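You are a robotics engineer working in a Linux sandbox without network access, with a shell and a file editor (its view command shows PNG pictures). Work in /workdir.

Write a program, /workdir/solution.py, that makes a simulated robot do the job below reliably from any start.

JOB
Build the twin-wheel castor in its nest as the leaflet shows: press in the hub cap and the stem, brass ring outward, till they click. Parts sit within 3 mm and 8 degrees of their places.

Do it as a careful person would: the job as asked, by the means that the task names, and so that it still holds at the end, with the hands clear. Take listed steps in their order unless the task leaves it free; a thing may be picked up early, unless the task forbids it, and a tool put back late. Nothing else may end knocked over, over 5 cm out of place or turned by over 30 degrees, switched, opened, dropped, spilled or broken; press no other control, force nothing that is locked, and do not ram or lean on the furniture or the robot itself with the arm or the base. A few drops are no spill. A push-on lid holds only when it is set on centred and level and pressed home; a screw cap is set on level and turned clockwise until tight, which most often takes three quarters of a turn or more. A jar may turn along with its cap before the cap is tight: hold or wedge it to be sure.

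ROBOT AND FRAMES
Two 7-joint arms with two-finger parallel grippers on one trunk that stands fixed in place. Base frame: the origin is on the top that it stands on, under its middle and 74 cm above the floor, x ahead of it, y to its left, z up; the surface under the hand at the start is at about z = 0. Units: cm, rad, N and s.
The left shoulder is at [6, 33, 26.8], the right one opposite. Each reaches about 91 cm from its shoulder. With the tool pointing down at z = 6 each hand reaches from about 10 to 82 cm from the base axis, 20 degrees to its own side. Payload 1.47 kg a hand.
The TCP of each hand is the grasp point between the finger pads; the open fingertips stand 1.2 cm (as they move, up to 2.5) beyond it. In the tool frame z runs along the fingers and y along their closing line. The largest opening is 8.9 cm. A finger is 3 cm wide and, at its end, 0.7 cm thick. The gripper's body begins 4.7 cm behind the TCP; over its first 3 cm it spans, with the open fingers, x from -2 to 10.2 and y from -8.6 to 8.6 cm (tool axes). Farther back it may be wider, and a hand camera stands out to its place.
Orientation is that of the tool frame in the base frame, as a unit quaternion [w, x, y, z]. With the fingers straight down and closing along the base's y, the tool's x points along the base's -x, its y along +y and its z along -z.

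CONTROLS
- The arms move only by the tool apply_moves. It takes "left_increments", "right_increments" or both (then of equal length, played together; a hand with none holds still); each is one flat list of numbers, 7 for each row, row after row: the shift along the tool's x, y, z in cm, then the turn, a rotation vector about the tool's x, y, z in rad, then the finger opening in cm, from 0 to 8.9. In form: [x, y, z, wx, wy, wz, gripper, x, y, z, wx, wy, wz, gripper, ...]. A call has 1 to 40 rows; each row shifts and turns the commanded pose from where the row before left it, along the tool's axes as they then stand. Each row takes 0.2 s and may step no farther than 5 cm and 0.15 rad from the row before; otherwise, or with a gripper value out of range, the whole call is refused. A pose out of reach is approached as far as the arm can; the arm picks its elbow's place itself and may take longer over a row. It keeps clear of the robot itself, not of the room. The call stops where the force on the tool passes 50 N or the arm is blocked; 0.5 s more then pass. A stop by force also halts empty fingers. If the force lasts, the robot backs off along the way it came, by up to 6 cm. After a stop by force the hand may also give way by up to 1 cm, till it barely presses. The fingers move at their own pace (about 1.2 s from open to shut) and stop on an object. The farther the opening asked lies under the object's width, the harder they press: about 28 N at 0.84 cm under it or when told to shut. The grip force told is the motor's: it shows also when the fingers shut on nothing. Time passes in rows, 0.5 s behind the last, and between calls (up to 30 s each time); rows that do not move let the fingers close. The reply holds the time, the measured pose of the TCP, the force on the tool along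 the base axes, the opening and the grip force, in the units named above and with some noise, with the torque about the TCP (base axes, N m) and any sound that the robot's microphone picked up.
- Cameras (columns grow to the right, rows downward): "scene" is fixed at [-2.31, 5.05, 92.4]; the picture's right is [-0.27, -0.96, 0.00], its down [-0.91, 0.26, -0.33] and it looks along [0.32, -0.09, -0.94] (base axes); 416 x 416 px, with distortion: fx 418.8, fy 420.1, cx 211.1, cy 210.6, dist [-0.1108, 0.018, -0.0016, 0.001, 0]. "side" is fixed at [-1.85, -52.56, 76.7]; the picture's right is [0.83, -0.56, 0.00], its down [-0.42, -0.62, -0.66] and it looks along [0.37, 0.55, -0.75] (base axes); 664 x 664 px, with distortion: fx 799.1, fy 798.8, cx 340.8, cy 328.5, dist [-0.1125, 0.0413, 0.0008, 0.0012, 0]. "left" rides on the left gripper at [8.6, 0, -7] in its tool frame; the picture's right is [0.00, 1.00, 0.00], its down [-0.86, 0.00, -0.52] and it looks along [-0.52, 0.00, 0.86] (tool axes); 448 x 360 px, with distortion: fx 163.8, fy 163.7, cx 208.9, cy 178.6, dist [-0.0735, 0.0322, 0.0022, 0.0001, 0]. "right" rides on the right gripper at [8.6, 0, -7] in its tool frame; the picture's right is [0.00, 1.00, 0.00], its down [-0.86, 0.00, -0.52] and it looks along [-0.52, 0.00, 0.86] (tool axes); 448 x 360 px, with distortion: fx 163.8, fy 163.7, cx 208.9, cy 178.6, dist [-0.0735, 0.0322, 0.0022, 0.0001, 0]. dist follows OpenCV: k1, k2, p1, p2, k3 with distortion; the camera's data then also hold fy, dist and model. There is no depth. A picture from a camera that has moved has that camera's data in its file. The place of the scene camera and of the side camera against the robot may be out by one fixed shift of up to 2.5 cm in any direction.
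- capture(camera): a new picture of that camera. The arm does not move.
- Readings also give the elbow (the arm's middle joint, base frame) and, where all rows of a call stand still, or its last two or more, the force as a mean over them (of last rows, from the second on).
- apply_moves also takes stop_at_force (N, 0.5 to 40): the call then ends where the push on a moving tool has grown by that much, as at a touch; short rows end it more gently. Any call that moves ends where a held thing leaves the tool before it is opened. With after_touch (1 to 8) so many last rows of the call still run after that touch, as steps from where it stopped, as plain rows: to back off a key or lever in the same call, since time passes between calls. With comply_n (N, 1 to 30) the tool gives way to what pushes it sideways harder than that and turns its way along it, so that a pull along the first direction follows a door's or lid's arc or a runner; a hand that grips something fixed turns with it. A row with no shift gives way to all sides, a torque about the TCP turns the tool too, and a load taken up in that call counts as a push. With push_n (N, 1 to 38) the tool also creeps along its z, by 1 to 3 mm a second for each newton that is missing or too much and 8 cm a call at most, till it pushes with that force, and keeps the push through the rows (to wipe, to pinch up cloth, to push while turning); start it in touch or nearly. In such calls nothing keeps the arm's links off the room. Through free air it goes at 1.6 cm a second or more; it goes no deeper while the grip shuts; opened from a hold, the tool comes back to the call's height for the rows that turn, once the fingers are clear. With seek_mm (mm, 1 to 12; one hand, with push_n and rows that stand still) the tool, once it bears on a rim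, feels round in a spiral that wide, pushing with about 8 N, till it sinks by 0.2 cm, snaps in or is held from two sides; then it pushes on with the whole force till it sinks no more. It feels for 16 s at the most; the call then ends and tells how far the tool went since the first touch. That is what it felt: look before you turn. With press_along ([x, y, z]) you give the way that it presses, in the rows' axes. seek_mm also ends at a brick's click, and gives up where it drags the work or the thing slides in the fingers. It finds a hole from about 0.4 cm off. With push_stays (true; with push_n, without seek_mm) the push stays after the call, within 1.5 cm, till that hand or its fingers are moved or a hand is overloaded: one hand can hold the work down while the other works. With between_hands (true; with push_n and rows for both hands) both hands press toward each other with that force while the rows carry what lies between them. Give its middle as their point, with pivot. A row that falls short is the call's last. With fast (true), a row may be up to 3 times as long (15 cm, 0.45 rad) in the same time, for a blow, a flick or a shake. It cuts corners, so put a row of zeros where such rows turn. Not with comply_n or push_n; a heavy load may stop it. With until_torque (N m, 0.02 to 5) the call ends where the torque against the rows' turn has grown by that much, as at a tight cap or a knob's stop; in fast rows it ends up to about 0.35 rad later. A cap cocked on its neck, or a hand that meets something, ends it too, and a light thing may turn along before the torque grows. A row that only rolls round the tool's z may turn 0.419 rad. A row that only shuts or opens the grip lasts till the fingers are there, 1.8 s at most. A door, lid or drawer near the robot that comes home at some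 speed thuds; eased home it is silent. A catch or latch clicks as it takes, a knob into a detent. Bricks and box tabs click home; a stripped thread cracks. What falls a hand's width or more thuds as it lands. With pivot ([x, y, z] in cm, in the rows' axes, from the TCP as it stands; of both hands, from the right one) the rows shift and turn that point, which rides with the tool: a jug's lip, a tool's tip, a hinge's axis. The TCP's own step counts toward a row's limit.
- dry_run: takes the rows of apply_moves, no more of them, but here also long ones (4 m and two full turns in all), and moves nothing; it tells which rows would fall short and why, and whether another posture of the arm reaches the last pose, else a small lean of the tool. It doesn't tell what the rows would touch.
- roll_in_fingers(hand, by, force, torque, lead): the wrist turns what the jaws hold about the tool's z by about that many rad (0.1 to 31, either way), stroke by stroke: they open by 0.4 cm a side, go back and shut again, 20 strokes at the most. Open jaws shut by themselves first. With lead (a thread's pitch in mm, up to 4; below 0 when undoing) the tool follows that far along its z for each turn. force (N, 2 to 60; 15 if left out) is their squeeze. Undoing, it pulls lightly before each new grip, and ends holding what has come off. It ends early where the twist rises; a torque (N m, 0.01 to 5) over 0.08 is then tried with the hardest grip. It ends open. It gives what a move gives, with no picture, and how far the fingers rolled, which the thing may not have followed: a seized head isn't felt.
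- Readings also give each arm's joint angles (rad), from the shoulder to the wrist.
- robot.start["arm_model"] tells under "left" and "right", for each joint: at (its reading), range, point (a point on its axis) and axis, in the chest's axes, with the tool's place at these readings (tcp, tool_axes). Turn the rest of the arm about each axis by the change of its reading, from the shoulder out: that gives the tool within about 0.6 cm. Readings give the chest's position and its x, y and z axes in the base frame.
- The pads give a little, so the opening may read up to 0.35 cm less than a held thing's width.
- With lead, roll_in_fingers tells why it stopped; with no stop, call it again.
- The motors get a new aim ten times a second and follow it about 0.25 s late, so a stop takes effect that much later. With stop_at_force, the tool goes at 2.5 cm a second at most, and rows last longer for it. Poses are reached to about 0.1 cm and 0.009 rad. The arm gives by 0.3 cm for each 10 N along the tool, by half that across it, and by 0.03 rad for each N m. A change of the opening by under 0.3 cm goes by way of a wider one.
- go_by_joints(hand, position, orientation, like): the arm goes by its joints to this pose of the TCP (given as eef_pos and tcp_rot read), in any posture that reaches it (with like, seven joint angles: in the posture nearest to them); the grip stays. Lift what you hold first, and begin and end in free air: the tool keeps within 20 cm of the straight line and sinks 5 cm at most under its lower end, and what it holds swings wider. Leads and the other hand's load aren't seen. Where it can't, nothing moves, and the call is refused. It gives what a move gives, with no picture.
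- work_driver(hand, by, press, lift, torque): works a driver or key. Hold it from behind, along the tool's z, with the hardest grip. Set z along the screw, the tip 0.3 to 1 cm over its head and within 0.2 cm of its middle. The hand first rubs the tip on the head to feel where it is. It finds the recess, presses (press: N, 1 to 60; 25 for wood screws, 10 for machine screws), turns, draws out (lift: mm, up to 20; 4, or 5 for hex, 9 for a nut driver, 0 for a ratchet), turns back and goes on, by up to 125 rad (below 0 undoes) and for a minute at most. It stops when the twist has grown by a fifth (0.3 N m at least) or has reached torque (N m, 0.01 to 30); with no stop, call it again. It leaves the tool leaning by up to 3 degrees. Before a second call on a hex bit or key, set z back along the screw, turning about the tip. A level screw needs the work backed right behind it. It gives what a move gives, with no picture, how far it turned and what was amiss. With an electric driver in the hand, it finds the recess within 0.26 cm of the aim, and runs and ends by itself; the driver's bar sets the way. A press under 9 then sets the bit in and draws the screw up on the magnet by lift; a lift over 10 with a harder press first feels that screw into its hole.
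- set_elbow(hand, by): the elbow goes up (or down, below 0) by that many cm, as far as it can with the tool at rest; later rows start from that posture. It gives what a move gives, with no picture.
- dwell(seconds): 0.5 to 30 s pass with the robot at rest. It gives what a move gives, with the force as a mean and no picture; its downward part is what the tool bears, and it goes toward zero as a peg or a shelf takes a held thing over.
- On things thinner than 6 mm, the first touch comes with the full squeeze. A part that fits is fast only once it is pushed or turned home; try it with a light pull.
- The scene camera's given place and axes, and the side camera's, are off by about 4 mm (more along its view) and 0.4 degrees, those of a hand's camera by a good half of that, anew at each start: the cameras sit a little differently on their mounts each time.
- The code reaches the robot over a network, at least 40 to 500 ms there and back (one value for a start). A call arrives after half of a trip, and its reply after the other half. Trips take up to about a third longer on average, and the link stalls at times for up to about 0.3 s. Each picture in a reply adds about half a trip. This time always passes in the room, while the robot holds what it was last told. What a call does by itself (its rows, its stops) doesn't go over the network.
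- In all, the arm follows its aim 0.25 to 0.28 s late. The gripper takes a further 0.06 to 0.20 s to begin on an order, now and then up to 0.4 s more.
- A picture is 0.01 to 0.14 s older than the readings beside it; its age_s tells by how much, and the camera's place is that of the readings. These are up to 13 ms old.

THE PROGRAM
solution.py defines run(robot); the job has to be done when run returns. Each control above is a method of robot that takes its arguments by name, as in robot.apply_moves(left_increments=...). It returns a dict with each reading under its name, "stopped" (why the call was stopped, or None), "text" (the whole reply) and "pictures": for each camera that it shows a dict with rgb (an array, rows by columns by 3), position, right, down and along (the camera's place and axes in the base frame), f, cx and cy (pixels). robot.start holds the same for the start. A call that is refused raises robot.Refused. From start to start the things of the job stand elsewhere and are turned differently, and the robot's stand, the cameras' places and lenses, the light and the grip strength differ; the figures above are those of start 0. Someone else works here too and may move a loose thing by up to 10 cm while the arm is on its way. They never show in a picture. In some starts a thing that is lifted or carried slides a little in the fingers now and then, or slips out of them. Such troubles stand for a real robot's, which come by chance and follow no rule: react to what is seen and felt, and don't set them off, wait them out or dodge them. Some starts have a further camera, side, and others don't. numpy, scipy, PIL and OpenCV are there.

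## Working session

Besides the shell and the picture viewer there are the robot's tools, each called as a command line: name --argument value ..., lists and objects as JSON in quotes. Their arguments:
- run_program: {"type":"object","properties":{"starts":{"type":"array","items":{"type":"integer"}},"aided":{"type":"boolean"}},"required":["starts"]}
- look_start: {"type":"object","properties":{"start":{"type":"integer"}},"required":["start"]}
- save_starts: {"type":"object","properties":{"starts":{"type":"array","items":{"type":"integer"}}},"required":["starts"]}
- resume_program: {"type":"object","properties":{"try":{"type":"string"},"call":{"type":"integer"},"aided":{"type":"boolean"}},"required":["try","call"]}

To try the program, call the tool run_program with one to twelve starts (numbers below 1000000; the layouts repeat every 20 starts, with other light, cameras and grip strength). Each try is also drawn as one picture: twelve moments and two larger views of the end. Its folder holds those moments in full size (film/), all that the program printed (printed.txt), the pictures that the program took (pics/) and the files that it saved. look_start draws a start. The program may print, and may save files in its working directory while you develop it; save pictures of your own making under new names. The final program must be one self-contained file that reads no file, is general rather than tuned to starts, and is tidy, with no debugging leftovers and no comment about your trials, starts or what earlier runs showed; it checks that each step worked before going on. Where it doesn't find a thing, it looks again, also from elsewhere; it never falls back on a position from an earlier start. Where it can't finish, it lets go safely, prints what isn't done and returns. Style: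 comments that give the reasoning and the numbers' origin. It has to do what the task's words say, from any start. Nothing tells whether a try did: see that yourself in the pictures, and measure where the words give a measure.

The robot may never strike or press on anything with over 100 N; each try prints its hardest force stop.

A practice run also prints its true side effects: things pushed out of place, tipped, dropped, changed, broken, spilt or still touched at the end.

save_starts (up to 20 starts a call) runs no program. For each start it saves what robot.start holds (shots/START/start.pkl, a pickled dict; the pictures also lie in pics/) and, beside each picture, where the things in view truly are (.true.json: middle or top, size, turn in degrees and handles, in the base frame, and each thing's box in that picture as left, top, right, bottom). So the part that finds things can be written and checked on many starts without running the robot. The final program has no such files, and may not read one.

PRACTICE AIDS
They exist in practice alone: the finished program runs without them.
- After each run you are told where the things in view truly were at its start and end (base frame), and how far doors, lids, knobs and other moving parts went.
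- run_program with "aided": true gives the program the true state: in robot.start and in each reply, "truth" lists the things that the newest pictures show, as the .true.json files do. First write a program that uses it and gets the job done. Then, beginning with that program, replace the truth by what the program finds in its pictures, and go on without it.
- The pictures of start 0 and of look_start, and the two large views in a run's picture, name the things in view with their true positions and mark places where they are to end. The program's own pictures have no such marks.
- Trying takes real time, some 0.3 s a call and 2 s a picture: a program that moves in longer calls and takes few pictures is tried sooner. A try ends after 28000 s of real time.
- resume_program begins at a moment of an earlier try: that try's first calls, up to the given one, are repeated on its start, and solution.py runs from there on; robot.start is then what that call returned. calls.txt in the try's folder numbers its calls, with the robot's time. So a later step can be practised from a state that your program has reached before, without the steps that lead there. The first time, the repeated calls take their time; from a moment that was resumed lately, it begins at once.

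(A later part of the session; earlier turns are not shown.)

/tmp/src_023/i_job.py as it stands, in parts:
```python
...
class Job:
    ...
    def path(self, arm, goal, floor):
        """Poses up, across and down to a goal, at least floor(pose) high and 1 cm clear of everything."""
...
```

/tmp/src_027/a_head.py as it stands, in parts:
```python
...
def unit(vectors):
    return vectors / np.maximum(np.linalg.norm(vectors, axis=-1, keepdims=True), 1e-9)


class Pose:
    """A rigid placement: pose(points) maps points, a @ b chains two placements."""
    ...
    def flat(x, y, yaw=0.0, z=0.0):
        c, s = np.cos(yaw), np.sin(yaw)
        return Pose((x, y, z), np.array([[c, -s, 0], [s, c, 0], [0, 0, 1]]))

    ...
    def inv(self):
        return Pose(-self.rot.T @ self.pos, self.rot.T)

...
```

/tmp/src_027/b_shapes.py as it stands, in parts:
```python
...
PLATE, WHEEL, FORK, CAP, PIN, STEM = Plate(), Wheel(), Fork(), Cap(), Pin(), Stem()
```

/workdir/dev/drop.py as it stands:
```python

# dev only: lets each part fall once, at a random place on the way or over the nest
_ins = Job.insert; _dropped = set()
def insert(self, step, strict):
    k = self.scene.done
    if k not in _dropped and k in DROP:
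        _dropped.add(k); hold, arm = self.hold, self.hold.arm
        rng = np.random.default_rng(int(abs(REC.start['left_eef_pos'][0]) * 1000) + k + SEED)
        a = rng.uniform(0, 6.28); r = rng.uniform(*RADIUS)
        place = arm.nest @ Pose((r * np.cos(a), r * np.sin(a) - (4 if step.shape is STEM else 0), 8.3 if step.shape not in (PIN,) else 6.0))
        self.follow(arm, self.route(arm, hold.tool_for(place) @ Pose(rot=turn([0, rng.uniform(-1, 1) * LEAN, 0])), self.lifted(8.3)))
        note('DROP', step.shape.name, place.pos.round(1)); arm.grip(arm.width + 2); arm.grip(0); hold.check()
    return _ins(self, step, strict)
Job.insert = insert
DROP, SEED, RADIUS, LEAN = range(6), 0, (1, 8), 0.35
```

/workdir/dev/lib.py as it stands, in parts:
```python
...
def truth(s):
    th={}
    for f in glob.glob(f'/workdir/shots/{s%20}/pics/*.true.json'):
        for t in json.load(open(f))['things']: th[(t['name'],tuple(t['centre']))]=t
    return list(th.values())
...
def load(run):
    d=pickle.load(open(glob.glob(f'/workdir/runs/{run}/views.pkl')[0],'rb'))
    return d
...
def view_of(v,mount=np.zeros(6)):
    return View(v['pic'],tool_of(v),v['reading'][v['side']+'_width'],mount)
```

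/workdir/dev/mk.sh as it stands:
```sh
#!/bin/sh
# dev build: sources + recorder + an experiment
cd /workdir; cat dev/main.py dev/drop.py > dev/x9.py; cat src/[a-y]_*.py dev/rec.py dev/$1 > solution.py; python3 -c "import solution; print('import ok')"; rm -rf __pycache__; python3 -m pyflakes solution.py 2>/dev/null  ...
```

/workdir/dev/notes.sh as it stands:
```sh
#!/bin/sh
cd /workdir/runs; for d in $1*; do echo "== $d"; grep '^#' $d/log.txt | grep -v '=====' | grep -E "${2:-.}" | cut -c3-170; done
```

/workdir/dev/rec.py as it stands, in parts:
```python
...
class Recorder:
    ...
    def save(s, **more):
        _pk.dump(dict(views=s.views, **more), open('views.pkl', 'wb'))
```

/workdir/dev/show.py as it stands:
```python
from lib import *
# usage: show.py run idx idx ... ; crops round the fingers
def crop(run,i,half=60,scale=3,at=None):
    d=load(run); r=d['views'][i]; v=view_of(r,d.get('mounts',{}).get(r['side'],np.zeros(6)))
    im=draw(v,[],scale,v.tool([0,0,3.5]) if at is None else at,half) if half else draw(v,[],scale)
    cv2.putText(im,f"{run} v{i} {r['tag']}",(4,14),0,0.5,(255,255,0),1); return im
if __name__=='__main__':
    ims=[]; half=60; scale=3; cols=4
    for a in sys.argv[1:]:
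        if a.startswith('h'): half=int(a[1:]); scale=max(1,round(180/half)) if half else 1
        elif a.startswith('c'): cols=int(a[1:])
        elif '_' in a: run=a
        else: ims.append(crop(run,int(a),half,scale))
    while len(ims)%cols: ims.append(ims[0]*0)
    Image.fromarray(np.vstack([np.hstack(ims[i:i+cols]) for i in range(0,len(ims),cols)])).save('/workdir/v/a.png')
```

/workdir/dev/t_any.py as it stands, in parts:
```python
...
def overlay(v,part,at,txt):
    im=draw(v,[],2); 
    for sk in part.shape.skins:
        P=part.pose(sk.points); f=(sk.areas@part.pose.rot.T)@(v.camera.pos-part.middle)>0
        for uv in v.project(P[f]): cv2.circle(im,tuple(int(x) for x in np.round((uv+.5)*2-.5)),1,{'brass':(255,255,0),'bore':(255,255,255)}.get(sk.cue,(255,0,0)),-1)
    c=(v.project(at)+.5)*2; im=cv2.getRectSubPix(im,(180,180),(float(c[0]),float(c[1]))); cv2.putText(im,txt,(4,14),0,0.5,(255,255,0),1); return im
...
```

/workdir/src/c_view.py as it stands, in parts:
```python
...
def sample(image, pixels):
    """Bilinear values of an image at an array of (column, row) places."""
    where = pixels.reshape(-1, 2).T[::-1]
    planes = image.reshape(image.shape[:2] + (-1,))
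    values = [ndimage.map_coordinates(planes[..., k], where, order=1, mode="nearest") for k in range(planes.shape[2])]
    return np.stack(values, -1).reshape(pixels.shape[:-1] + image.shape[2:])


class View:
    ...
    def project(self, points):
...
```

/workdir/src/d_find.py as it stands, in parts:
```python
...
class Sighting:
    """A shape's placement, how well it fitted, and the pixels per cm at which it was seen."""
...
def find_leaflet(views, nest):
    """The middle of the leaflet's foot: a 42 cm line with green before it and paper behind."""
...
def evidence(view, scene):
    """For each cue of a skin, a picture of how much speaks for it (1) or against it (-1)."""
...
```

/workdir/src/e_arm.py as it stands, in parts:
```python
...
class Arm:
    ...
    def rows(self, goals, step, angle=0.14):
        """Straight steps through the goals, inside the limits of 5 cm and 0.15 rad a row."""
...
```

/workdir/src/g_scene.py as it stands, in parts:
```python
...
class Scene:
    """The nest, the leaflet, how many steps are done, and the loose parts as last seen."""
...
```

run_program --starts '[11,12,13,19,7]' --aided true

```text
start 11: the program ran to its end; ended at 362 s after 273 calls; force stops 0; side effects: none; picture: runs/030_start11/film.png
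truly, at the start (base frame, cm): axle pin middle [36.3, 22.2, 3.0], turned -164.0 degrees; tyred wheel middle [13.9, 7.7, 0.8], turned -115.0 degrees; tyred wheel middle [21.4, -29.6, 0.8], turned -90.0 degrees; castor fork middle [28.6, 12.4, 0.9], turned 79.0 degrees; hub cap middle [19.1, -10.3, 0.6], turned -63.0 degrees; castor stem middle [31.7, -7.4, 0.7], turned -38.0 degrees; leaflet middle [51.5, 8.7, 13.3], turned -91.0 degrees
truly, at the end (base frame, cm): axle pin middle [27.9, 2.1, 3.7], turned 138.0 degrees; tyred wheel middle [27.9, 2.0, 2.0], turned -130.0 degrees; tyred wheel middle [27.9, 2.1, 5.3], turned -58.0 degrees; castor fork middle [28.4, 0.9, 3.6], turned 97.0 degrees; hub cap middle [27.9, 2.1, 6.7], turned -34.0 degrees; castor stem middle [29.7, -2.6, 3.6], turned 0.0 degrees
The castor is built.

start 12: the program ran to its end; ended at 404 s after 281 calls; force stops 0; side effects: none; picture: runs/030_start12/film.png
truly, at the start (base frame, cm): axle pin middle [28.3, 32.0, 3.0], turned 145.0 degrees; tyred wheel middle [46.9, 29.0, 0.8], turned 166.0 degrees; tyred wheel middle [22.5, -27.8, 0.8], turned 156.0 degrees; castor fork middle [35.3, 26.6, 0.9], turned 105.0 degrees; hub cap middle [26.3, -13.6, 0.6], turned -29.0 degrees; castor stem middle [27.1, -5.1, 0.7], turned 12.0 degrees; leaflet middle [49.8, -4.9, 13.3], turned -98.0 degrees
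truly, at the end (base frame, cm): axle pin middle [32.9, 2.1, 3.7], turned 79.0 degrees; tyred wheel middle [32.9, 2.1, 2.0], turned 73.0 degrees; tyred wheel middle [32.9, 2.1, 5.3], turned 143.0 degrees; castor fork middle [33.4, 0.9, 3.6], turned 102.0 degrees; hub cap middle [32.9, 2.1, 6.7], turned 12.0 degrees; castor stem middle [34.7, -2.6, 3.6], turned 0.0 degrees
Step 6: there was no room to take the stem.
The castor is built.

start 13: the program ran to its end; ended at 411 s after 300 calls; force stops 0; side effects: none; picture: runs/030_start13/film.png
truly, at the start (base frame, cm): axle pin middle [26.1, 6.4, 3.0], turned -156.0 degrees; tyred wheel middle [31.6, 26.1, 0.8], turned 91.0 degrees; tyred wheel middle [12.8, 2.8, 0.8], turned 22.0 degrees; castor fork middle [18.8, 41.3, 0.9], turned 152.0 degrees; hub cap middle [37.2, -14.1, 0.6], turned -68.0 degrees; castor stem middle [36.0, -3.4, 0.7], turned -42.0 degrees; leaflet middle [54.3, 23.4, 13.3], turned -75.0 degrees
truly, at the end (base frame, cm): axle pin middle [27.9, 17.1, 3.7], turned 153.0 degrees; tyred wheel middle [27.9, 17.0, 5.3], turned 91.0 degrees; tyred wheel middle [27.9, 17.0, 2.0], turned 63.0 degrees; castor fork middle [28.5, 15.9, 3.6], turned 98.0 degrees; hub cap middle [27.9, 17.1, 6.7], turned -11.0 degrees; castor stem middle [29.8, 12.4, 3.6], turned 1.0 degrees
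Step 3: the fingers shut at 0.0 cm, not on the fork.
The castor is built.

start 19: the program ran to its end; ended at 355 s after 256 calls; force stops 0; side effects: none; picture: runs/030_start19/film.png
truly, at the start (base frame, cm): axle pin middle [16.9, 29.6, 3.0], turned 43.0 degrees; tyred wheel middle [20.5, 6.7, 0.8], turned 31.0 degrees; tyred wheel middle [11.3, 0.2, 0.8], turned -128.0 degrees; castor fork middle [28.6, 21.9, 0.9], turned 158.0 degrees; hub cap middle [13.1, 17.9, 0.6], turned -132.0 degrees; castor stem middle [27.9, -3.2, 0.7], turned -14.0 degrees; leaflet middle [47.2, 2.5, 13.3], turned -95.0 degrees
truly, at the end (base frame, cm): axle pin middle [28.0, 7.1, 3.7], turned -1.0 degrees; tyred wheel middle [28.0, 7.1, 5.3], turned -57.0 degrees; tyred wheel middle [27.9, 7.1, 2.0], turned 143.0 degrees; castor fork middle [28.4, 5.9, 3.6], turned 96.0 degrees; hub cap middle [28.0, 7.1, 6.7], turned -133.0 degrees; castor stem middle [29.7, 2.4, 3.6], turned 0.0 degrees
The castor is built.

start 7: the program ran to its end; ended at 601 s after 396 calls; force stops 0; side effects: none; picture: runs/030_start7/film.png
truly, at the start (base frame, cm): axle pin middle [18.6, 10.9, 3.0], turned 27.0 degrees; tyred wheel middle [23.6, 17.8, 0.8], turned 47.0 degrees; tyred wheel middle [22.2, -14.4, 0.8], turned 36.0 degrees; castor fork middle [19.2, 31.0, 0.9], turned 111.0 degrees; hub cap middle [11.6, 11.9, 0.6], turned -65.0 degrees; castor stem middle [27.6, -2.2, 0.7], turned 1.0 degrees; leaflet middle [50.0, -3.0, 13.3], turned -72.0 degrees
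truly, at the end (base frame, cm): axle pin middle [28.0, 7.1, 3.7], turned 10.0 degrees; tyred wheel middle [27.9, 7.1, 2.0], turned 10.0 degrees; tyred wheel middle [28.0, 7.1, 5.3], turned 53.0 degrees; castor fork middle [28.4, 5.9, 3.6], turned 95.0 degrees; hub cap middle [28.0, 7.1, 6.7], turned -72.0 degrees; castor stem middle [29.7, 2.4, 3.6], turned 0.0 degrees
Step 3: there was no room to take the fork.
Step 5: the hub cap didn't click.
The castor is built.
```

```bash
cd /workdir; dev/notes.sh 030_start7 | tail -24; grep -n -B34 "didn't click" runs/030_start7/log.txt | cut -c1-150
```

```text
hop 3 [-0.05  0.05  0.37] [ 1.4 -0.2  0.8] True
hop 4 [0.05 0.07 0.37] [ 0.6  0.3 -0.3] True
hop 5 [-0.03 -0.15  0.31] [ 1.2 -0.2 -0.1] True
hop 6 [-0.02  0.12  0.3 ] [ 3.1 -0.4  0. ] True
seated fork [-0.05  0.11] 0.58
took wheel right yaw -105 lean -0.0 open 0.0 x -0.03 near-far [-0.06  0.01] q 0.65 w 4.98
inhand wheel [-0.06  0.02 -0.04] tilt 0 sag 0.0 0.89 w 4.98
hop 0 [-0.11 -0.01  0.02] [ 0.3 -0.4  0.4] True
seated wheel [-0.1  -0.03] 0.62
took hub cap left yaw 90 lean -0.0 open 0.0 x -0.05 near-far [-0.07  0.09] q 0.49 w 2.39
inhand hub cap [0.03 0.03 0.04] tilt 0 sag -0.03 0.77 w 2.39
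hop 0 [-0.04 -0.11 -0.18] [0.3 0.9 0.7] True
TROUBLE the hub cap didn't click
set down [29.63636364 23.2         0.        ] lean -0.0 z 2.69 low -0.0 False
spots [[29.6, 23.2, 0.6], [29.5, 23.5, 0.8]]
stray hub cap v 39 4 q 0.68 [29.5 23.2  0.4] tilt 26 true ([29.5, 23.2, 0.6], 0)
seated wheel [ 0.07 -0.11] 0.71
took hub cap left yaw 165 lean 0.0 open 0.0 x -0.09 near-far [-0.19 -0.04] q 0.36 w 2.33
inhand hub cap [-0.05  0.02 -0.04] tilt 0 sag -0.04 0.88 w 2.33
hop 0 [ 0.02 -0.05  0.13] [-0.5 -0.1  0. ] True
snap at 11.7 [ 0.12 -0.13  6.09]
took stem right yaw -90 lean 0.0 open 0.0 x 1.95 near-far [ 0.04 -0.  ] q 0.74 w 1.08
hop 0 [ 0.05 -0.3   0.05] [ 0.5  0.4 -0.1] False
snap at 6.0 [ 1.88 -4.41  2.96]
269-238 dry_r l  13r d[0.09, 0.12, -0.71] g4.4 | every row is in reach
270-239 dry_r l  11r d[0.09, 0.12, 5.29] g4.4 | every row is in reach
271-240 apply l  12r d[0.09, 0.12, 5.29] g4.4 t362.0 p[11.49, 11.93, 5.7] yaw90.0 z[-0.001, 0.004] F[1.5, 0.3, -0.2] T[0.01, 0.0, 0.01] w4.43 f0.1 j[1
272-241 apply l  3r d[0.0, 0.0, 0.0] g4.4 t363.3 p[11.48, 11.93, 5.69] yaw89.8 z[0.0, 0.0] F[0.06, 0.11, 0.02] T[-0.01, 0.02, -0.02] w4.43 f0.0 j[1.6,
273-242 apply l {'stop_at': 5} 11r d[0.01, -0.01, 3.0] g4.4 t366.2 p[11.52, 11.9, 2.8] yaw89.8 z[-0.003, 0.0] F[-0.3, 0.4, -0.4] T[-0.02, 0.02, 0.02] 
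274-243 apply l {'stop_at': 5} 1r d[-0.01, -0.0, 0.04] g4.4 t367.1 p[11.51, 11.91, 2.69] yaw89.8 z[0.0, 0.0] F[0.1, 0.3, -0.4] T[0.02, -0.02, 0.01] w4
275-244 apply l  3r d[0.0, 0.0, 0.0] g0.0 t369.0 p[11.51, 11.9, 2.69] yaw89.8 z[0.0, 0.0] F[-0.04, 0.0, 0.17] T[0.01, -0.02, 0.04] w2.39 f23.9 j[1.6, 
276-245 apply l  3r d[0.0, 0.0, 0.0] g0.0 t370.3 p[11.51, 11.9, 2.69] yaw89.8 z[0.0, 0.0] F[-0.19, 0.08, 0.07] T[0.01, -0.03, 0.0] w2.39 f24.7 j[1.6, 
277-246 dwell l  t371.5 p[11.51, 11.9, 2.69] yaw89.8 z[0.0, 0.0] F[0.07, -0.04, 0.02] T[0.0, 0.01, -0.01] w2.39 f24.8 j[1.6, -0.4, -0.4, 3.1, -0.4, 0.
278-247 captu l  | view 32
279-# took hub cap left yaw 90 lean -0.0 open 0.0 x -0.05 near-far [-0.07  0.09] q 0.49 w 2.39
280-248 dry_r l  8r d[4.96, -16.48, -7.95] g0.0 | every row is in reach
281-249 apply l  4r d[1.66, -5.49, -8.25] g0.0 t373.8 p[16.93, 10.29, 10.86] yaw89.8 z[-0.003, 0.0] F[-0.4, 0.1, -0.9] T[-0.01, 0.01, 0.0] w2.39 f24.8
282-250 dwell l  t375.0 p[16.93, 10.28, 10.88] yaw89.8 z[0.0, 0.0] F[-0.26, -0.07, -0.35] T[-0.05, -0.03, -0.02] w2.39 f24.7 j[1.5, -0.7, -0.5, 2.9, -
283-251 captu l  | view 33
284-# inhand hub cap [0.03 0.03 0.04] tilt 0 sag -0.03 0.77 w 2.39
285-252 dry_r l  6r d[3.31, -11.02, 0.27] g0.0 | every row is in reach
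286-253 apply l  6r d[3.31, -11.02, 0.27] g0.0 t377.6 p[27.91, 7.07, 10.8] yaw90.0 z[-0.001, -0.001] F[0.1, -0.3, 0.1] T[0.01, 0.01, 0.0] w2.39 f24.7 
287-254 apply l {'stop_at': 3} 5r d[0.05, -0.03, 1.01] g0.0 t379.3 p[28.04, 6.85, 9.71] yaw89.8 z[0.0, 0.0] F[0.6, -0.7, -0.4] T[0.0, 0.0, 0.01] w2.39
288-255 apply l {'stop_at': 5} 1r d[-0.03, 0.02, 0.01] g0.0 t380.2 p[28.07, 6.97, 9.68] yaw89.8 z[0.0, 0.0] F[-0.2, -0.6, -0.1] T[0.0, 0.02, 0.0] w2.3
289-256 apply l {'stop_at': 5} 1r d[0.02, 0.03, -0.0] g0.0 t381.1 p[28.04, 6.87, 9.7] yaw89.8 z[0.0, 0.0] F[-1.0, 0.8, -0.6] T[-0.03, -0.01, 0.0] w2.3
290-257 apply l {'stop_at': 5} 1r d[-0.02, 0.02, 0.0] g0.0 t382.1 p[27.94, 6.92, 9.68] yaw89.8 z[0.0, 0.0] F[0.0, -0.9, -0.1] T[0.01, 0.04, -0.02] w2.
291-258 apply l {'stop_at': 3} 12r d[-0.0, -0.02, 1.2] g0.0 t385.4 p[27.96, 6.82, 8.61] yaw89.8 z[-0.003, 0.0] F[0.3, 0.9, 0.7] T[0.02, 0.03, -0.01] w
292-# hop 0 [-0.04 -0.11 -0.18] [0.3 0.9 0.7] True
293-259 apply l  2r d[-0.0, -0.0, 0.12] g0.0 t386.5 p[27.97, 6.8, 8.6] yaw89.8 z[0.0, 0.0] F[-1.0, -0.1, 2.4] T[0.0, 0.03, -0.01] w2.39 f25.0 j[1.6, -
294-260 apply l  2r d[0.0, 0.0, 0.12] g0.0 t387.6 p[28.01, 6.78, 8.58] yaw89.8 z[-0.001, -0.001] F[-0.9, 0.7, 7.5] T[0.01, 0.04, 0.02] w2.39 f25.2 j[1
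295-261 apply l  2r d[-0.0, -0.0, 0.12] g0.0 t388.7 p[28.05, 6.78, 8.58] yaw89.8 z[-0.0, -0.003] F[-1.2, 1.3, 9.2] T[0.04, 0.06, -0.02] w2.39 f24.6 j[
296-262 apply l  2r d[-0.0, 0.0, 0.12] g0.0 t389.8 p[28.06, 6.69, 8.58] yaw89.8 z[0.0, 0.0] F[-2.4, 2.3, 11.9] T[0.11, 0.02, -0.05] w2.39 f25.1 j[1.6,
297-263 apply l  2r d[0.0, 0.0, 0.12] g0.0 t390.9 p[28.09, 6.7, 8.57] yaw89.8 z[-0.003, 0.0] F[-2.1, 3.3, 14.8] T[0.18, 0.11, -0.03] w2.39 f24.5 j[1.6
298-264 apply l  2r d[-0.0, -0.0, 0.12] g0.0 t392.0 p[28.1, 6.7, 8.56] yaw89.8 z[0.0, 0.0] F[-1.2, 4.2, 17.1] T[0.19, 0.13, -0.06] w2.39 f25.1 j[1.6, 
299-265 apply l  2r d[0.0, 0.0, 0.12] g0.0 t393.1 p[28.11, 6.73, 8.56] yaw89.9 z[0.001, -0.004] F[-0.9, 2.1, 18.4] T[0.14, 0.11, 0.0] w2.39 f25.3 j[1.
300-266 apply l  2r d[-0.0, 0.0, 0.12] g0.0 t394.2 p[28.15, 6.7, 8.53] yaw89.9 z[-0.0, -0.003] F[-4.0, 5.2, 22.5] T[0.24, 0.11, -0.05] w2.39 f24.7 j[1
301-267 apply l  2r d[-0.0, 0.0, 0.12] g0.0 t395.3 p[28.17, 6.69, 8.53] yaw89.8 z[-0.0, -0.003] F[-3.3, 8.4, 28.9] T[0.31, 0.16, -0.03] w2.39 f25.0 j[
302-268 apply l  6r d[0.0, 0.0, -1.55] g0.0 t397.2 p[27.99, 6.92, 9.07] yaw89.8 z[-0.003, 0.0] F[0.4, 0.2, -0.3] T[-0.02, -0.01, 0.01] w2.39 f25.1 j[1
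303:# TROUBLE the hub cap didn't click
```

```bash
cd /workdir; cp -r src /tmp/src_030; dev/mk.sh x9.py
```

```text
import ok
```

run_program --starts '[0,4,8,15]' --aided true

```text
start 0: the program ran to its end; ended at 1368 s after 678 calls; force stops 0; side effects: none; picture: runs/031_start0/film.png
truly, at the start (base frame, cm): axle pin middle [21.0, 4.9, 3.0], turned -33.0 degrees; tyred wheel middle [34.5, 5.7, 0.8], turned 59.0 degrees; tyred wheel middle [35.1, -17.9, 0.8], turned 167.0 degrees; castor fork middle [32.5, 16.7, 0.9], turned 112.0 degrees; hub cap middle [30.0, -29.6, 0.6], turned 143.0 degrees; castor stem middle [28.6, -24.1, 0.7], turned 3.0 degrees; leaflet middle [60.0, 1.8, 13.3], turned -85.0 degrees
truly, at the end (base frame, cm): axle pin middle [19.6, 1.9, 0.8], turned -16.0 degrees; tyred wheel middle [34.5, 5.7, 0.8], turned 59.0 degrees; tyred wheel middle [35.1, -17.9, 0.8], turned 167.0 degrees; castor fork middle [32.5, 16.7, 0.9], turned 112.0 degrees; hub cap middle [30.0, -29.6, 0.6], turned 143.0 degrees; castor stem middle [28.6, -24.1, 0.7], turned 3.0 degrees
Step 1: the axle pin slipped out of the fingers.
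Step 1: the fingers met something beside the axle pin.
Step 1: there is no room to set the axle pin down.
Step 1: there is no room to set the axle pin down.
Step 1: there is no room to set the axle pin down.
Step 1: there is no room to set the axle pin down.
Step 1: there is no room to set the axle pin down.
Step 1: there is no room to set the axle pin down.
Not put in: axle pin, wheel, fork, wheel, hub cap, stem.

start 4: the program ran to its end; ended at 1492 s after 592 calls; force stops 0; side effects: none; picture: runs/031_start4/film.png
truly, at the start (base frame, cm): axle pin middle [21.1, -4.3, 3.0], turned 140.0 degrees; tyred wheel middle [19.8, 11.4, 0.8], turned -20.0 degrees; tyred wheel middle [38.6, 11.8, 0.8], turned 124.0 degrees; castor fork middle [31.9, 27.9, 0.9], turned 109.0 degrees; hub cap middle [22.1, -24.2, 0.6], turned -29.0 degrees; castor stem middle [26.9, -17.0, 0.7], turned 22.0 degrees; leaflet middle [55.0, -1.4, 13.3], turned -85.0 degrees
truly, at the end (base frame, cm): axle pin middle [43.6, 9.3, 0.8], turned 2.0 degrees; tyred wheel middle [19.8, 11.4, 0.8], turned -20.0 degrees; tyred wheel middle [38.6, 11.9, 0.8], turned 124.0 degrees; castor fork middle [31.9, 27.9, 0.9], turned 109.0 degrees; hub cap middle [22.1, -24.2, 0.6], turned -29.0 degrees; castor stem middle [26.9, -17.0, 0.7], turned 22.0 degrees
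Step 1: the axle pin slipped out of the fingers.
Step 1: the fingers met something beside the axle pin.
Step 1: the fingers met something beside the axle pin.
Step 1: the fingers met something beside the axle pin.
Step 1: the axle pin isn't where it was seen.
Step 1: the fingers met something beside the axle pin.
Step 1: the fingers met something beside the axle pin.
Step 1: the fingers met something beside the axle pin.
Not put in: axle pin, wheel, fork, wheel, hub cap, stem.

start 8: the program ran to its end; ended at 2707 s after 1490 calls; force stops 0; side effects: none; picture: runs/031_start8/film.png
truly, at the start (base frame, cm): axle pin middle [36.2, 10.8, 3.0], turned -118.0 degrees; tyred wheel middle [26.1, -7.6, 0.8], turned 25.0 degrees; tyred wheel middle [26.7, -17.8, 0.8], turned -83.0 degrees; castor fork middle [36.6, 21.6, 0.9], turned 135.0 degrees; hub cap middle [18.8, 0.0, 0.6], turned 49.0 degrees; castor stem middle [33.9, -9.9, 0.7], turned -2.0 degrees; leaflet middle [56.8, -4.5, 13.3], turned -88.0 degrees
truly, at the end (base frame, cm): axle pin middle [17.3, 13.8, 0.8], turned -151.0 degrees; tyred wheel middle [26.1, -7.6, 0.8], turned 25.0 degrees; tyred wheel middle [26.7, -17.8, 0.8], turned -83.0 degrees; castor fork middle [36.6, 21.6, 0.9], turned 135.0 degrees; hub cap middle [18.8, 0.0, 0.6], turned 49.0 degrees; castor stem middle [33.9, -9.9, 0.7], turned -2.0 degrees
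Step 1: the axle pin slipped out of the fingers.
Step 1: the fingers met something beside the axle pin.
Step 1: the fingers met something beside the axle pin.
Step 1: the fingers met something beside the axle pin.
Step 1: the fingers shut at 0.0 cm, not on the axle pin.
Step 1: the axle pin won't lie right way up.
Step 1: the fingers met something beside the axle pin.
Step 1: the axle pin won't lie right way up.
Not put in: axle pin, wheel, fork, wheel, hub cap, stem.

start 15: the program ran to its end; ended at 2321 s after 969 calls; force stops 0; side effects: none; picture: runs/031_start15/film.png
truly, at the start (base frame, cm): axle pin middle [10.2, 11.9, 3.0], turned -68.0 degrees; tyred wheel middle [25.3, 5.5, 0.8], turned -90.0 degrees; tyred wheel middle [15.5, -8.3, 0.8], turned 99.0 degrees; castor fork middle [24.3, 17.5, 0.9], turned 151.0 degrees; hub cap middle [22.7, -6.6, 0.6], turned -80.0 degrees; castor stem middle [29.3, -7.5, 0.7], turned -34.0 degrees; leaflet middle [53.8, -9.2, 13.3], turned -77.0 degrees
truly, at the end (base frame, cm): axle pin middle [35.1, -17.9, 3.0], turned 109.0 degrees; tyred wheel middle [25.3, 5.5, 0.8], turned -90.0 degrees; tyred wheel middle [15.5, -8.3, 0.8], turned 99.0 degrees; castor fork middle [24.3, 17.5, 0.9], turned 151.0 degrees; hub cap middle [22.7, -6.6, 0.6], turned -80.0 degrees; castor stem middle [29.3, -7.5, 0.7], turned -34.0 degrees
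Step 1: the axle pin slipped out of the fingers.
Step 1: the axle pin isn't to be found.
Step 1: the axle pin isn't to be found.
Step 1: the axle pin isn't to be found.
Step 1: the axle pin isn't to be found.
Step 1: the axle pin isn't to be found.
Step 1: the axle pin isn't to be found.
Step 1: the axle pin isn't to be found.
Not put in: axle pin, wheel, fork, wheel, hub cap, stem.
```

```bash
cd /workdir; for s in 0 4 8 15; do dev/notes.sh 031_start$s | head -22; done
```

```text
== 031_start0
calibrated right [33.   -3.02] -0.0014 20
calibrated left [33.   -3.01] -0.0021 21
took axle pin left yaw 120 lean 0.0 open 0.0 x -0.08 near-far [ 0.02 -0.03] q 1.0 w 0.76
DROP axle pin [29.7 -4.5  6. ]
TROUBLE the axle pin slipped out of the fingers
seated axle pin [0. 0.] 0.0
seated axle pin [0. 0.] 0.0
seated axle pin [0. 0.] 0.0
spots [[29.8, -1.2, 2.2]]
stray axle pin v 24 4 q 0.32 [30.   1.3  1.9] tilt 98 true ([29.8, 1.3, 1.9], 100)
move away axle pin right lean 0.0 pitch 0.0 w 0.8
set down [18.72727273 -0.48        0.        ] lean -0.0 z 2.9 low 0.04 True
stray axle pin v 28 4 q 0.59 [19.7  2.   0.6] tilt 100 true ([19.7, 2.0, 0.8], 99)
move away axle pin right lean -0.3 pitch 1.65 w 0.8
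TROUBLE the fingers met something beside the axle pin
spots []
spots [[18.8, -0.5, 1.5]]
stray axle pin v 41 4 q 0.6 [19.7  2.   0.6] tilt 99 true ([19.7, 2.0, 0.8], 99)
move away axle pin right lean -0.3 pitch 1.63 w 0.8
TROUBLE there is no room to set the axle pin down
set down [18.72727273 -0.48        0.        ] lean -0.3 z 2.99 low -0.2 False
== 031_start4
calibrated right [33.    1.99] 0.0031 22
calibrated left [33.01  1.99] -0.0015 22
took axle pin right yaw -120 lean 0.0 open 0.0 x -0.06 near-far [ 0.01 -0.06] q 0.87 w 0.77
DROP axle pin [39.7  5.2  6. ]
TROUBLE the axle pin slipped out of the fingers
seated axle pin [0. 0.] 0.0
seated axle pin [0. 0.] 0.0
seated axle pin [0. 0.] 0.0
spots []
spots []
spots [[43.5, 7.2, 0.8], [42.5, 4.5, 5.7]]
stray axle pin v 32 4 q 0.52 [43.8  9.9  0.7] tilt 97 true ([43.7, 9.8, 0.8], 99)
move away axle pin right lean 0.0 pitch 0.0 w 0.8
TROUBLE the fingers met something beside the axle pin
spots [[43.5, 7.0, 0.8]]
stray axle pin v 41 4 q 0.52 [43.8  9.7  0.7] tilt 96 true ([43.6, 9.6, 0.8], 99)
move away axle pin left lean 0.35 pitch 0.0 w 0.8
TROUBLE the fingers met something beside the axle pin
spots []
spots []
spots [[42.2, 4.0, 6.4], [43.2, 7.0, 1.5]]
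== 031_start8
calibrated right [32.99  1.98] -0.0026 21
calibrated left [33.01  1.99] -0.0004 23
took axle pin left yaw 135 lean -0.0 open 0.0 x -0.02 near-far [-0.03  0.07] q 0.73 w 0.8
DROP axle pin [40.   1.7  6. ]
TROUBLE the axle pin slipped out of the fingers
seated axle pin [0. 0.] 0.0
seated axle pin [0. 0.] 0.0
seated axle pin [0. 0.] 0.0
spots []
spots [[40.0, 3.8, 1.5]]
stray axle pin v 28 4 q 0.6 [40.1  6.6  0.7] tilt 98 true ([40.0, 6.5, 0.8], 99)
move away axle pin left lean 0.0 pitch 0.0 w 0.8
set down [18.72727273 11.36        0.        ] lean -0.0 z 3.2 low -0.15 True
stray axle pin v 32 4 q 0.58 [17.5 13.7  0.6] tilt 100 true ([17.5, 13.6, 0.8], 99)
move away axle pin left lean 0.0 pitch 0.0 w 0.8
set down [18.72727273 11.36        0.        ] lean 0.01 z 2.65 low -0.38 True
stray axle pin v 36 4 q 0.6 [17.3 13.7  0.5] tilt 99 true ([17.4, 13.7, 0.8], 99)
move away axle pin left lean 0.0 pitch 0.0 w 0.8
set down [18.72727273 11.36        0.        ] lean 0.0 z 2.61 low -0.34 True
stray axle pin v 40 4 q 0.61 [17.4 13.6  0.5] tilt 100 true ([17.4, 13.6, 0.8], 99)
move away axle pin left lean 0.0 pitch 0.0 w 0.8
== 031_start15
calibrated right [32.99  2.  ] -0.0052 22
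calibrated left [32.99  1.99] -0.0048 22
took axle pin left yaw 105 lean 0.0 open 0.0 x 0.05 near-far [0.03 0.01] q 0.75 w 0.78
DROP axle pin [33.8 -3.9  6. ]
TROUBLE the axle pin slipped out of the fingers
seated axle pin [0. 0.] 0.0
seated axle pin [0. 0.] 0.0
seated axle pin [0. 0.] 0.0
spots [[34.8, -8.0, 1.5]]
stray axle pin v 24 4 q 0.57 [ 35.6 -10.7   0.6] tilt 100 true ([35.3, -10.7, 0.8], 99)
move away axle pin right lean -0.3 pitch 1.65 w 0.8
set down [ 35.09090909 -18.24         0.        ] lean 1.35 z 3.97 low 1.37 False
stray axle pin v 28 4 q 0.15 [ 35.1 -17.9   2.9] tilt 0 true ([35.1, -17.9, 3.0], 0)
spots [[35.0, -18.0, 0.2], [35.0, -17.2, 0.8]]
stray axle pin v 36 4 q 0.11 [ 35.1 -17.9   2.9] tilt 2 true ([35.1, -17.9, 3.0], 0)
spots [[35.0, -18.0, 0.2]]
stray axle pin v 44 4 q 0.16 [ 35.1 -17.9   2.9] tilt 1 true ([35.1, -17.9, 3.0], 0)
spots [[35.0, -18.1, 0.2], [34.8, -17.2, 0.8]]
stray axle pin v 52 4 q 0.17 [ 35.1 -17.9   2.9] tilt 1 true ([35.1, -17.9, 3.0], 0)
TROUBLE the axle pin isn't to be found
seated axle pin [0. 0.] 0.0
```

```bash
cd /workdir; grep -m1 -B9 "fingers met" runs/031_start0/log.txt | cut -c1-250; grep -m1 -B14 "no room to set" runs/031_start0/log.txt | cut -c1-260; echo; grep -m2 -B3 "fingers met" runs/031_start4/log.txt | cut -c1-250;  echo; grep -A12 "v 32 4" runs/031_start8/log.txt | cut -c1-260
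```

```text
# stray axle pin v 28 4 q 0.59 [19.7  2.   0.6] tilt 100 true ([19.7, 2.0, 0.8], 99)
161 dry_r r  22r d[0.39, 1.77, -0.08] g2.8 | every row is in reach
# move away axle pin right lean -0.3 pitch 1.65 w 0.8
162 dry_r r  20r d[2.16, 1.77, 5.65] g2.8 | every row is in reach
163 apply r  21r d[2.16, 1.77, 5.65] g2.8 t298.1 p[19.62, 1.65, 5.9] yaw-112.2 z[-0.111, -0.277] F[-0.7, -0.4, 0.0] T[0.01, 0.0, -0.01] w2.77 f0.1 j[0.4, 0.3, 0.8, 2.3, -0.2, 1.0, 0.2]
164 apply r  3r d[0.0, 0.0, 0.0] g2.8 t299.3 p[19.62, 1.61, 5.92] yaw-112.2 z[-0.111, -0.275] F[0.02, 0.23, 0.18] T[-0.03, -0.02, 0.01] w2.77 f0.2 j[0.4, 0.3, 0.8, 2.3, -0.2, 1.0, 0.2]
165 apply r {'stop_at': 5} 1r d[0.02, -0.01, -0.02] g2.8 t300.2 p[19.64, 1.68, 6.05] yaw-112.1 z[-0.108, -0.275] F[0.3, 0.4, 0.6] T[0.0, 0.02, -0.03] w2.77 f0.1 j[0.4, 0.3, 0.8, 2.3, -0.2, 1.0, 0.2]
166 apply r {'stop_at': 5} 1r d[0.03, -0.01, 0.04] g2.8 t301.1 p[19.61, 1.77, 5.92] yaw-112.1 z[-0.111, -0.275] F[0.6, 0.2, -0.5] T[0.02, -0.03, 0.01] w2.77 f0.0 j[0.4, 0.3, 0.8, 2.3, -0.2, 1.0, 0.2]
167 apply r {'stop_at': 5} 10r d[0.87, 0.01, 2.87] g2.8 t304.1 p[19.56, 1.89, 2.86] yaw-112.1 z[-0.111, -0.275] F[0.6, -0.3, -0.2] T[0.0, -0.01, -0.03] w2.77 f0.0 j[0.4, 0.4, 0.8, 2.3, -0.3, 0.9, 0.3] STOP  the force on the tool changed by as much as
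# TROUBLE the fingers met something beside the axle pin
223 captu r  | view 44
# stray axle pin v 41 4 q 0.6 [19.7  2.   0.6] tilt 99 true ([19.7, 2.0, 0.8], 99)
224 dry_r r  22r d[0.49, 1.83, -0.08] g2.8 | every row is in reach
# move away axle pin right lean -0.3 pitch 1.63 w 0.8
225 dry_r r  20r d[2.26, 1.83, 5.65] g2.8 | every row is in reach
226 apply r  21r d[2.26, 1.83, 5.65] g2.8 t442.5 p[19.47, 1.68, 5.99] yaw-112.7 z[-0.113, -0.273] F[-0.9, 0.4, 0.9] T[0.02, 0.01, -0.02] w2.85 f0.1 j[0.6, 0.2, 0.6, 2.3, -0.1, 0.9, 0.1]
227 apply r  3r d[0.0, 0.0, 0.0] g2.8 t444.6 p[19.47, 1.68, 5.99] yaw-112.7 z[-0.113, -0.273] F[-0.03, 0.29, 0.05] T[0.0, 0.01, 0.01] w2.85 f0.0 j[0.6, 0.2, 0.6, 2.3, -0.1, 0.9, 0.1]
228 apply r {'stop_at': 5} 1r d[0.04, 0.04, 0.01] g2.8 t445.4 p[19.55, 1.65, 6.0] yaw-112.7 z[-0.113, -0.273] F[-0.7, -0.6, 0.0] T[0.02, 0.0, 0.0] w2.85 f0.0 j[0.6, 0.2, 0.6, 2.3, -0.1, 0.9, 0.1]
229 apply r {'stop_at': 5} 1r d[0.04, 0.01, 0.01] g2.8 t446.3 p[19.58, 1.74, 5.98] yaw-112.7 z[-0.113, -0.273] F[-0.7, -0.8, 0.0] T[-0.01, 0.0, 0.01] w2.85 f0.0 j[0.6, 0.2, 0.6, 2.3, -0.1, 0.9, 0.1]
230 apply r {'stop_at': 5} 11r d[0.89, 0.02, 2.88] g2.8 t449.2 p[19.64, 1.85, 2.94] yaw-112.7 z[-0.113, -0.273] F[-0.4, 1.0, -0.3] T[-0.01, 0.0, 0.01] w2.85 f0.0 j[0.6, 0.3, 0.6, 2.3, -0.2, 0.9, 0.2]
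231 apply r {'stop_at': 5} 1r d[-0.04, 0.01, 0.02] g2.8 t450.1 p[19.62, 1.74, 2.93] yaw-112.7 z[-0.113, -0.273] F[-0.3, 0.4, -0.1] T[0.01, 0.01, 0.0] w2.85 f0.1 j[0.6, 0.3, 0.6, 2.3, -0.2, 0.9, 0.2]
232 apply r  3r d[0.0, 0.0, 0.0] g0.0 t451.9 p[19.62, 1.74, 2.93] yaw-112.7 z[-0.113, -0.273] F[0.0, 0.06, 0.05] T[0.01, 0.02, -0.02] w0.79 f27.8 j[0.6, 0.3, 0.6, 2.3, -0.2, 0.9, 0.2]
233 apply r  3r d[0.0, 0.0, 0.0] g0.0 t453.2 p[19.62, 1.74, 2.93] yaw-112.7 z[-0.113, -0.273] F[-0.07, -0.1, 0.02] T[-0.02, 0.02, 0.01] w0.79 f27.5 j[0.6, 0.3, 0.6, 2.3, -0.2, 0.9, 0.2]
234 apply r {'stop_at': 6} 7r d[-0.58, -0.01, -1.91] g0.0 t455.3 p[19.6, 1.69, 4.73] yaw-112.7 z[-0.113, -0.273] F[0.3, -0.6, 0.2] T[0.01, -0.02, -0.01] w0.79 f27.7 j[0.6, 0.3, 0.6, 2.3, -0.2, 0.9, 0.2]
# TROUBLE there is no room to set the axle pin down

177 apply r {'stop_at': 5} 1r d[0.04, 0.01, -0.02] g2.8 t426.7 p[43.0, 9.83, 5.66] yaw0.1 z[0.002, 0.002] F[0.5, -0.2, 0.1] T[0.01, -0.02, -0.01] w2.77 f0.1 j[3.1, -1.1, -1.9, 1.8, -1.1, 1.2, -1.7]
178 apply r {'stop_at': 5} 1r d[0.06, 0.03, -0.02] g2.8 t428.0 p[42.88, 9.92, 5.66] yaw0.1 z[0.002, 0.002] F[-0.4, -0.2, 0.2] T[-0.02, -0.01, -0.01] w2.77 f0.1 j[3.1, -1.1, -1.9, 1.8, -1.1, 1.2, -1.6]
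179 apply r {'stop_at': 5} 10r d[0.02, -0.0, 2.98] g2.8 t430.6 p[42.85, 9.81, 4.03] yaw-0.0 z[0.002, 0.0] F[0.4, -0.7, 1.3] T[-0.03, 0.01, 0.0] w2.77 f0.5 j[3.1, -1.1, -1.9, 1.8, -1.1, 1.2, -1.6] STOP  the force on the tool changed by as much as was 
# TROUBLE the fingers met something beside the axle pin
--
225 apply l {'stop_at': 5} 1r d[-0.02, -0.03, -0.02] g2.8 t552.4 p[43.16, 9.67, 5.94] yaw-179.4 z[0.344, 0.004] F[-0.2, 0.0, 0.0] T[-0.02, -0.02, -0.02] w2.76 f0.1 j[1.5, 0.2, -0.9, 2.6, -0.4, 0.2, 1.0]
226 apply l {'stop_at': 5} 1r d[-0.02, -0.03, -0.02] g2.8 t553.7 p[43.04, 9.81, 6.01] yaw-179.4 z[0.344, 0.004] F[0.3, 0.0, -0.8] T[-0.01, 0.03, 0.01] w2.76 f0.0 j[1.5, 0.2, -0.9, 2.6, -0.4, 0.2, 1.0]
227 apply l {'stop_at': 5} 11r d[-1.02, 0.02, 2.84] g2.8 t556.6 p[43.11, 9.72, 4.26] yaw-179.4 z[0.344, 0.004] F[0.5, -0.3, 0.1] T[0.01, 0.0, 0.02] w2.76 f0.2 j[1.4, 0.2, -0.8, 2.6, -0.3, 0.1, 1.0] STOP  the force on the tool changed by as much as wa
# TROUBLE the fingers met something beside the axle pin

# stray axle pin v 32 4 q 0.58 [17.5 13.7  0.6] tilt 100 true ([17.5, 13.6, 0.8], 99)
185 dry_r l  24r d[-1.88, -29.16, -12.98] g8.9 | every row is in reach
186 apply l  27r d[-1.9, -29.08, -12.98] g8.9 t362.2 p[22.01, 51.91, 24.94] yaw90.0 z[-0.001, -0.001] F[-0.7, -0.5, 0.0] T[0.01, 0.0, 0.03] w8.87 f0.1 j[0.7, -1.6, -0.8, 2.5, -0.9, 2.0, -1.4]
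187 go_by l {'hand': 'left', 'positio': [22.01, 51.91, 24.94], 'orienta': [0.0010001505339838996, 0.7071064275266169, -0.7071064275266169, 0.0], 'like': [-0.1, -1.0, -0.6, 2.6, -0.5, 1.5, -1.9]} t363.8 p[21.97, 51.91, 24.95] yaw89.9 z[-0.006, 0.0] F[0.3, -0.1,
188 dry_r r  28r d[68.31, 2.38, 9.25] g2.8 | right hand would fall short: row 27 (row 27: the arm would meet the other arm; short by 1.4 cm and 0.0 rad; another posture of the arm reaches the last pose)
189 dry_r r  28r d[65.45, 20.45, 9.17] g2.8 | right hand would fall short: row 27 (row 27: the arm would meet the other arm; short by 1.6 cm and 0.0 rad; another posture of the arm reaches the last pose)
190 dry_r r  25r d[65.13, 12.54, 4.1] g2.8 | right hand would fall short: row 24 (row 24: the arm would meet the other arm; short by 1.9 cm and 0.0 rad; another posture of the arm reaches the last pose)
191 dry_r r  3r d[0.01, 0.01, 0.07] g2.8 | every row is in reach
192 apply r  3r d[0.01, 0.01, 0.07] g2.8 t366.3 p[22.0, -52.0, 25.09] yaw-90.0 z[0.001, 0.001] F[0.9, 0.2, 0.6] T[0.01, 0.0, 0.02] w2.84 f0.0 j[-0.0, -1.0, -0.6, 2.6, -0.5, 1.5, -1.9]
193 dry_r l  24r d[35.15, 3.55, 13.35] g2.8 | every row is in reach
# move away axle pin left lean 0.0 pitch 0.0 w 0.8
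194 dry_r l  22r d[35.15, 3.55, 19.35] g2.8 | every row is in reach
195 apply l  27r d[35.15, 3.55, 19.35] g2.8 t372.9 p[17.33, 13.82, 5.63] yaw121.4 z[0.003, -0.004] F[0.3, 1.7, -0.7] T[-0.01, 0.04, 0.0] w2.79 f0.0 j[0.8, -0.6, 0.3, 3.1, 0.3, 0.6, -0.2]
```

```bash
cd /workdir/runs; for d in 01[0-9]_* 02[0-24-9]_* 030_*; do [ -f $d/log.txt ] && ! grep -q DROP $d/log.txt && grep -H -i "TROUBLE.*\(slipped\|slid\|click\|short\|seat\)" $d/log.txt | sed 's/.log.txt:# TROUBLE//' ; done | sort | uniq -c; ls -d 0[123]*_* | wc -l; cd ../dev; python3 show.py h0 c3 031_start4 32 33 34
```

```text
      1 018_start9 the fork slipped out of the fingers
      1 024_start9 the hub cap has slid in the fingers
      2 025_start9 the fork slipped out of the fingers
      1 025_start9 the stem slipped out of the fingers
      1 026_start4 the wheel has slid in the fingers
      1 026_start4 the wheel slipped out of the fingers
      1 026_start5 the fork slipped out of the fingers
      1 026_start7 the fork slipped out of the fingers
      1 027_start14 the hub cap has slid in the fingers
      1 027_start2 the wheel slipped out of the fingers
      1 027_start7 the fork slipped out of the fingers
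      1 027_start7 the stem slipped out of the fingers
      1 030_start7 the hub cap didn't click
88
```

View /workdir/v/a.png

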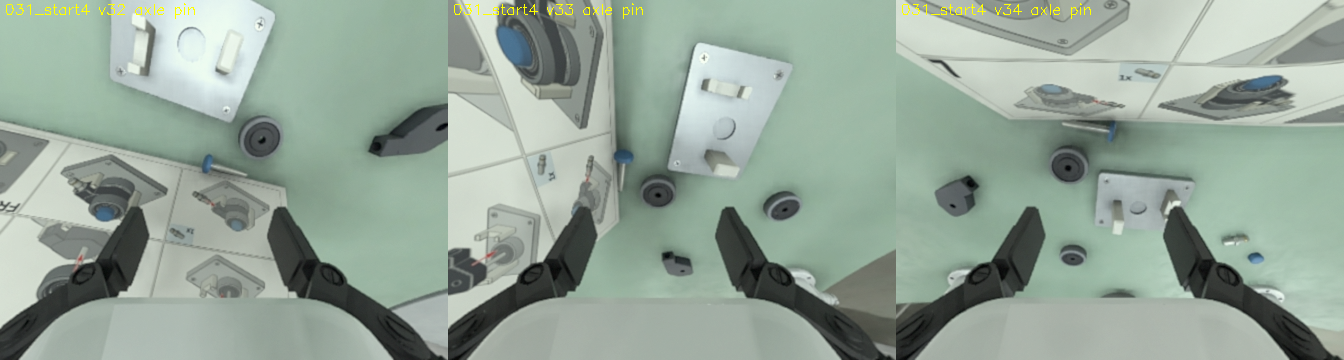

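```bash
cd /workdir/dev; cat > t_q.py <<'E'
from t_any import *
for run in sorted(glob.glob('/workdir/runs/03[01]_*'))+sorted(glob.glob('/workdir/runs/026_*')):
    d=load(os.path.basename(run)); n=d['nests']['right']; n=Pose.flat(*n[0][:2],n[1])
    lf=find_leaflet([view_of(r) for r in d['views'][:2]],n)
    t=[t for t in truth(int(run.split('start')[1])) if t['name']=='leaflet'][0]
    T=Pose.flat(*t['centre'][:2],np.radians(t['yaw']+90))@Pose((-min(t['size'][:2])/2,0,0))
    e=T.inv@lf; print(run[-11:],e.pos[:2].round(1),round(np.degrees(e.yaw),1),end=' | ')
print(t['size'])
d=load('031_start15'); n=d['nests']['right']; n=Pose.flat(*n[0][:2],n[1])
sc=Scene(n,find_leaflet([view_of(r) for r in d['views'][:2]],n))
vs=[view_of(d['views'][i],d['mounts'][d['views'][i]['side']]) for i in range(28,32)]
p=Sighting(PIN,Pose.flat(35.1,-17.9),1,1); rows=[[],[],[]]
for v in vs:
    ev=evidence(v,sc); rows[0].append(overlay(v,p,p.pose([0,0,2]),''))
    for k,c in ((1,'blue'),(2,'steel')):
        im=cv2.resize(np.uint8(127+127*ev[c]),None,fx=2,fy=2); cc=(v.project(p.pose([0,0,2]))+.5)*2
        rows[k].append(np.dstack([cv2.getRectSubPix(im,(180,180),(float(cc[0]),float(cc[1])))]*3))
    print([ (sk.cue,round(float(np.sum((f:=np.maximum(sk.areas@unit(v.camera.pos-p.middle),0))*sample(ev[sk.cue],v.project(p.pose(sk.points))))),1),round(float(f.sum()),1)) for sk in PIN.skins])
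Image.fromarray(np.vstack([np.hstack(r) for r in rows])).save('/workdir/v/a.png')
E
python3 t_q.py
```

```text
030_start11 [-0.1 -0.6] 1.0 | 030_start12 [ 0.6 -0.4] 0.5 | 030_start13 [0.2 0.6] -0.0 | 030_start19 [0.4 0.2] 0.5 | /030_start7 [ 0.2 -0.1] -0.0 | /031_start0 [-0.1  0.3] -0.5 | 031_start15 [ 0.3 -0.4] 0.5 | /031_start4 [ 0.4 -0. ] -0.5 | /031_start8 [ 0.3 -1.9] 1.0 | /026_start0 [-0.1  0.3] -0.5 | /026_start1 [ 0.2 -0.6] 0.5 | 026_start10 [-0.  -1.7] 1.0 | /026_start2 [ 0.1 -0.2] -0.0 | /026_start4 [ 0.3 -0.3] -0.5 | /026_start5 [ 0.3 -0.5] -0.0 | /026_start7 [ 0.2 -0.9] -0.0 | /026_start8 [ 0.3 -0.7] -0.5 | [42.0, 19.3, 26.5]
[('blue', 0.3, 3.2), ('blue', 0.0, 0.0), ('blue', -0.1, 0.4), ('steel', 0.8, 1.0)]
[('blue', 0.2, 3.2), ('blue', 0.0, 0.0), ('blue', -0.2, 0.4), ('steel', 0.7, 1.0)]
[('blue', 0.8, 3.3), ('blue', 0.0, 0.0), ('blue', -0.2, 0.4), ('steel', -0.1, 1.0)]
[('blue', 0.8, 3.2), ('blue', 0.0, 0.0), ('blue', -0.1, 0.4), ('steel', -0.2, 1.0)]
```

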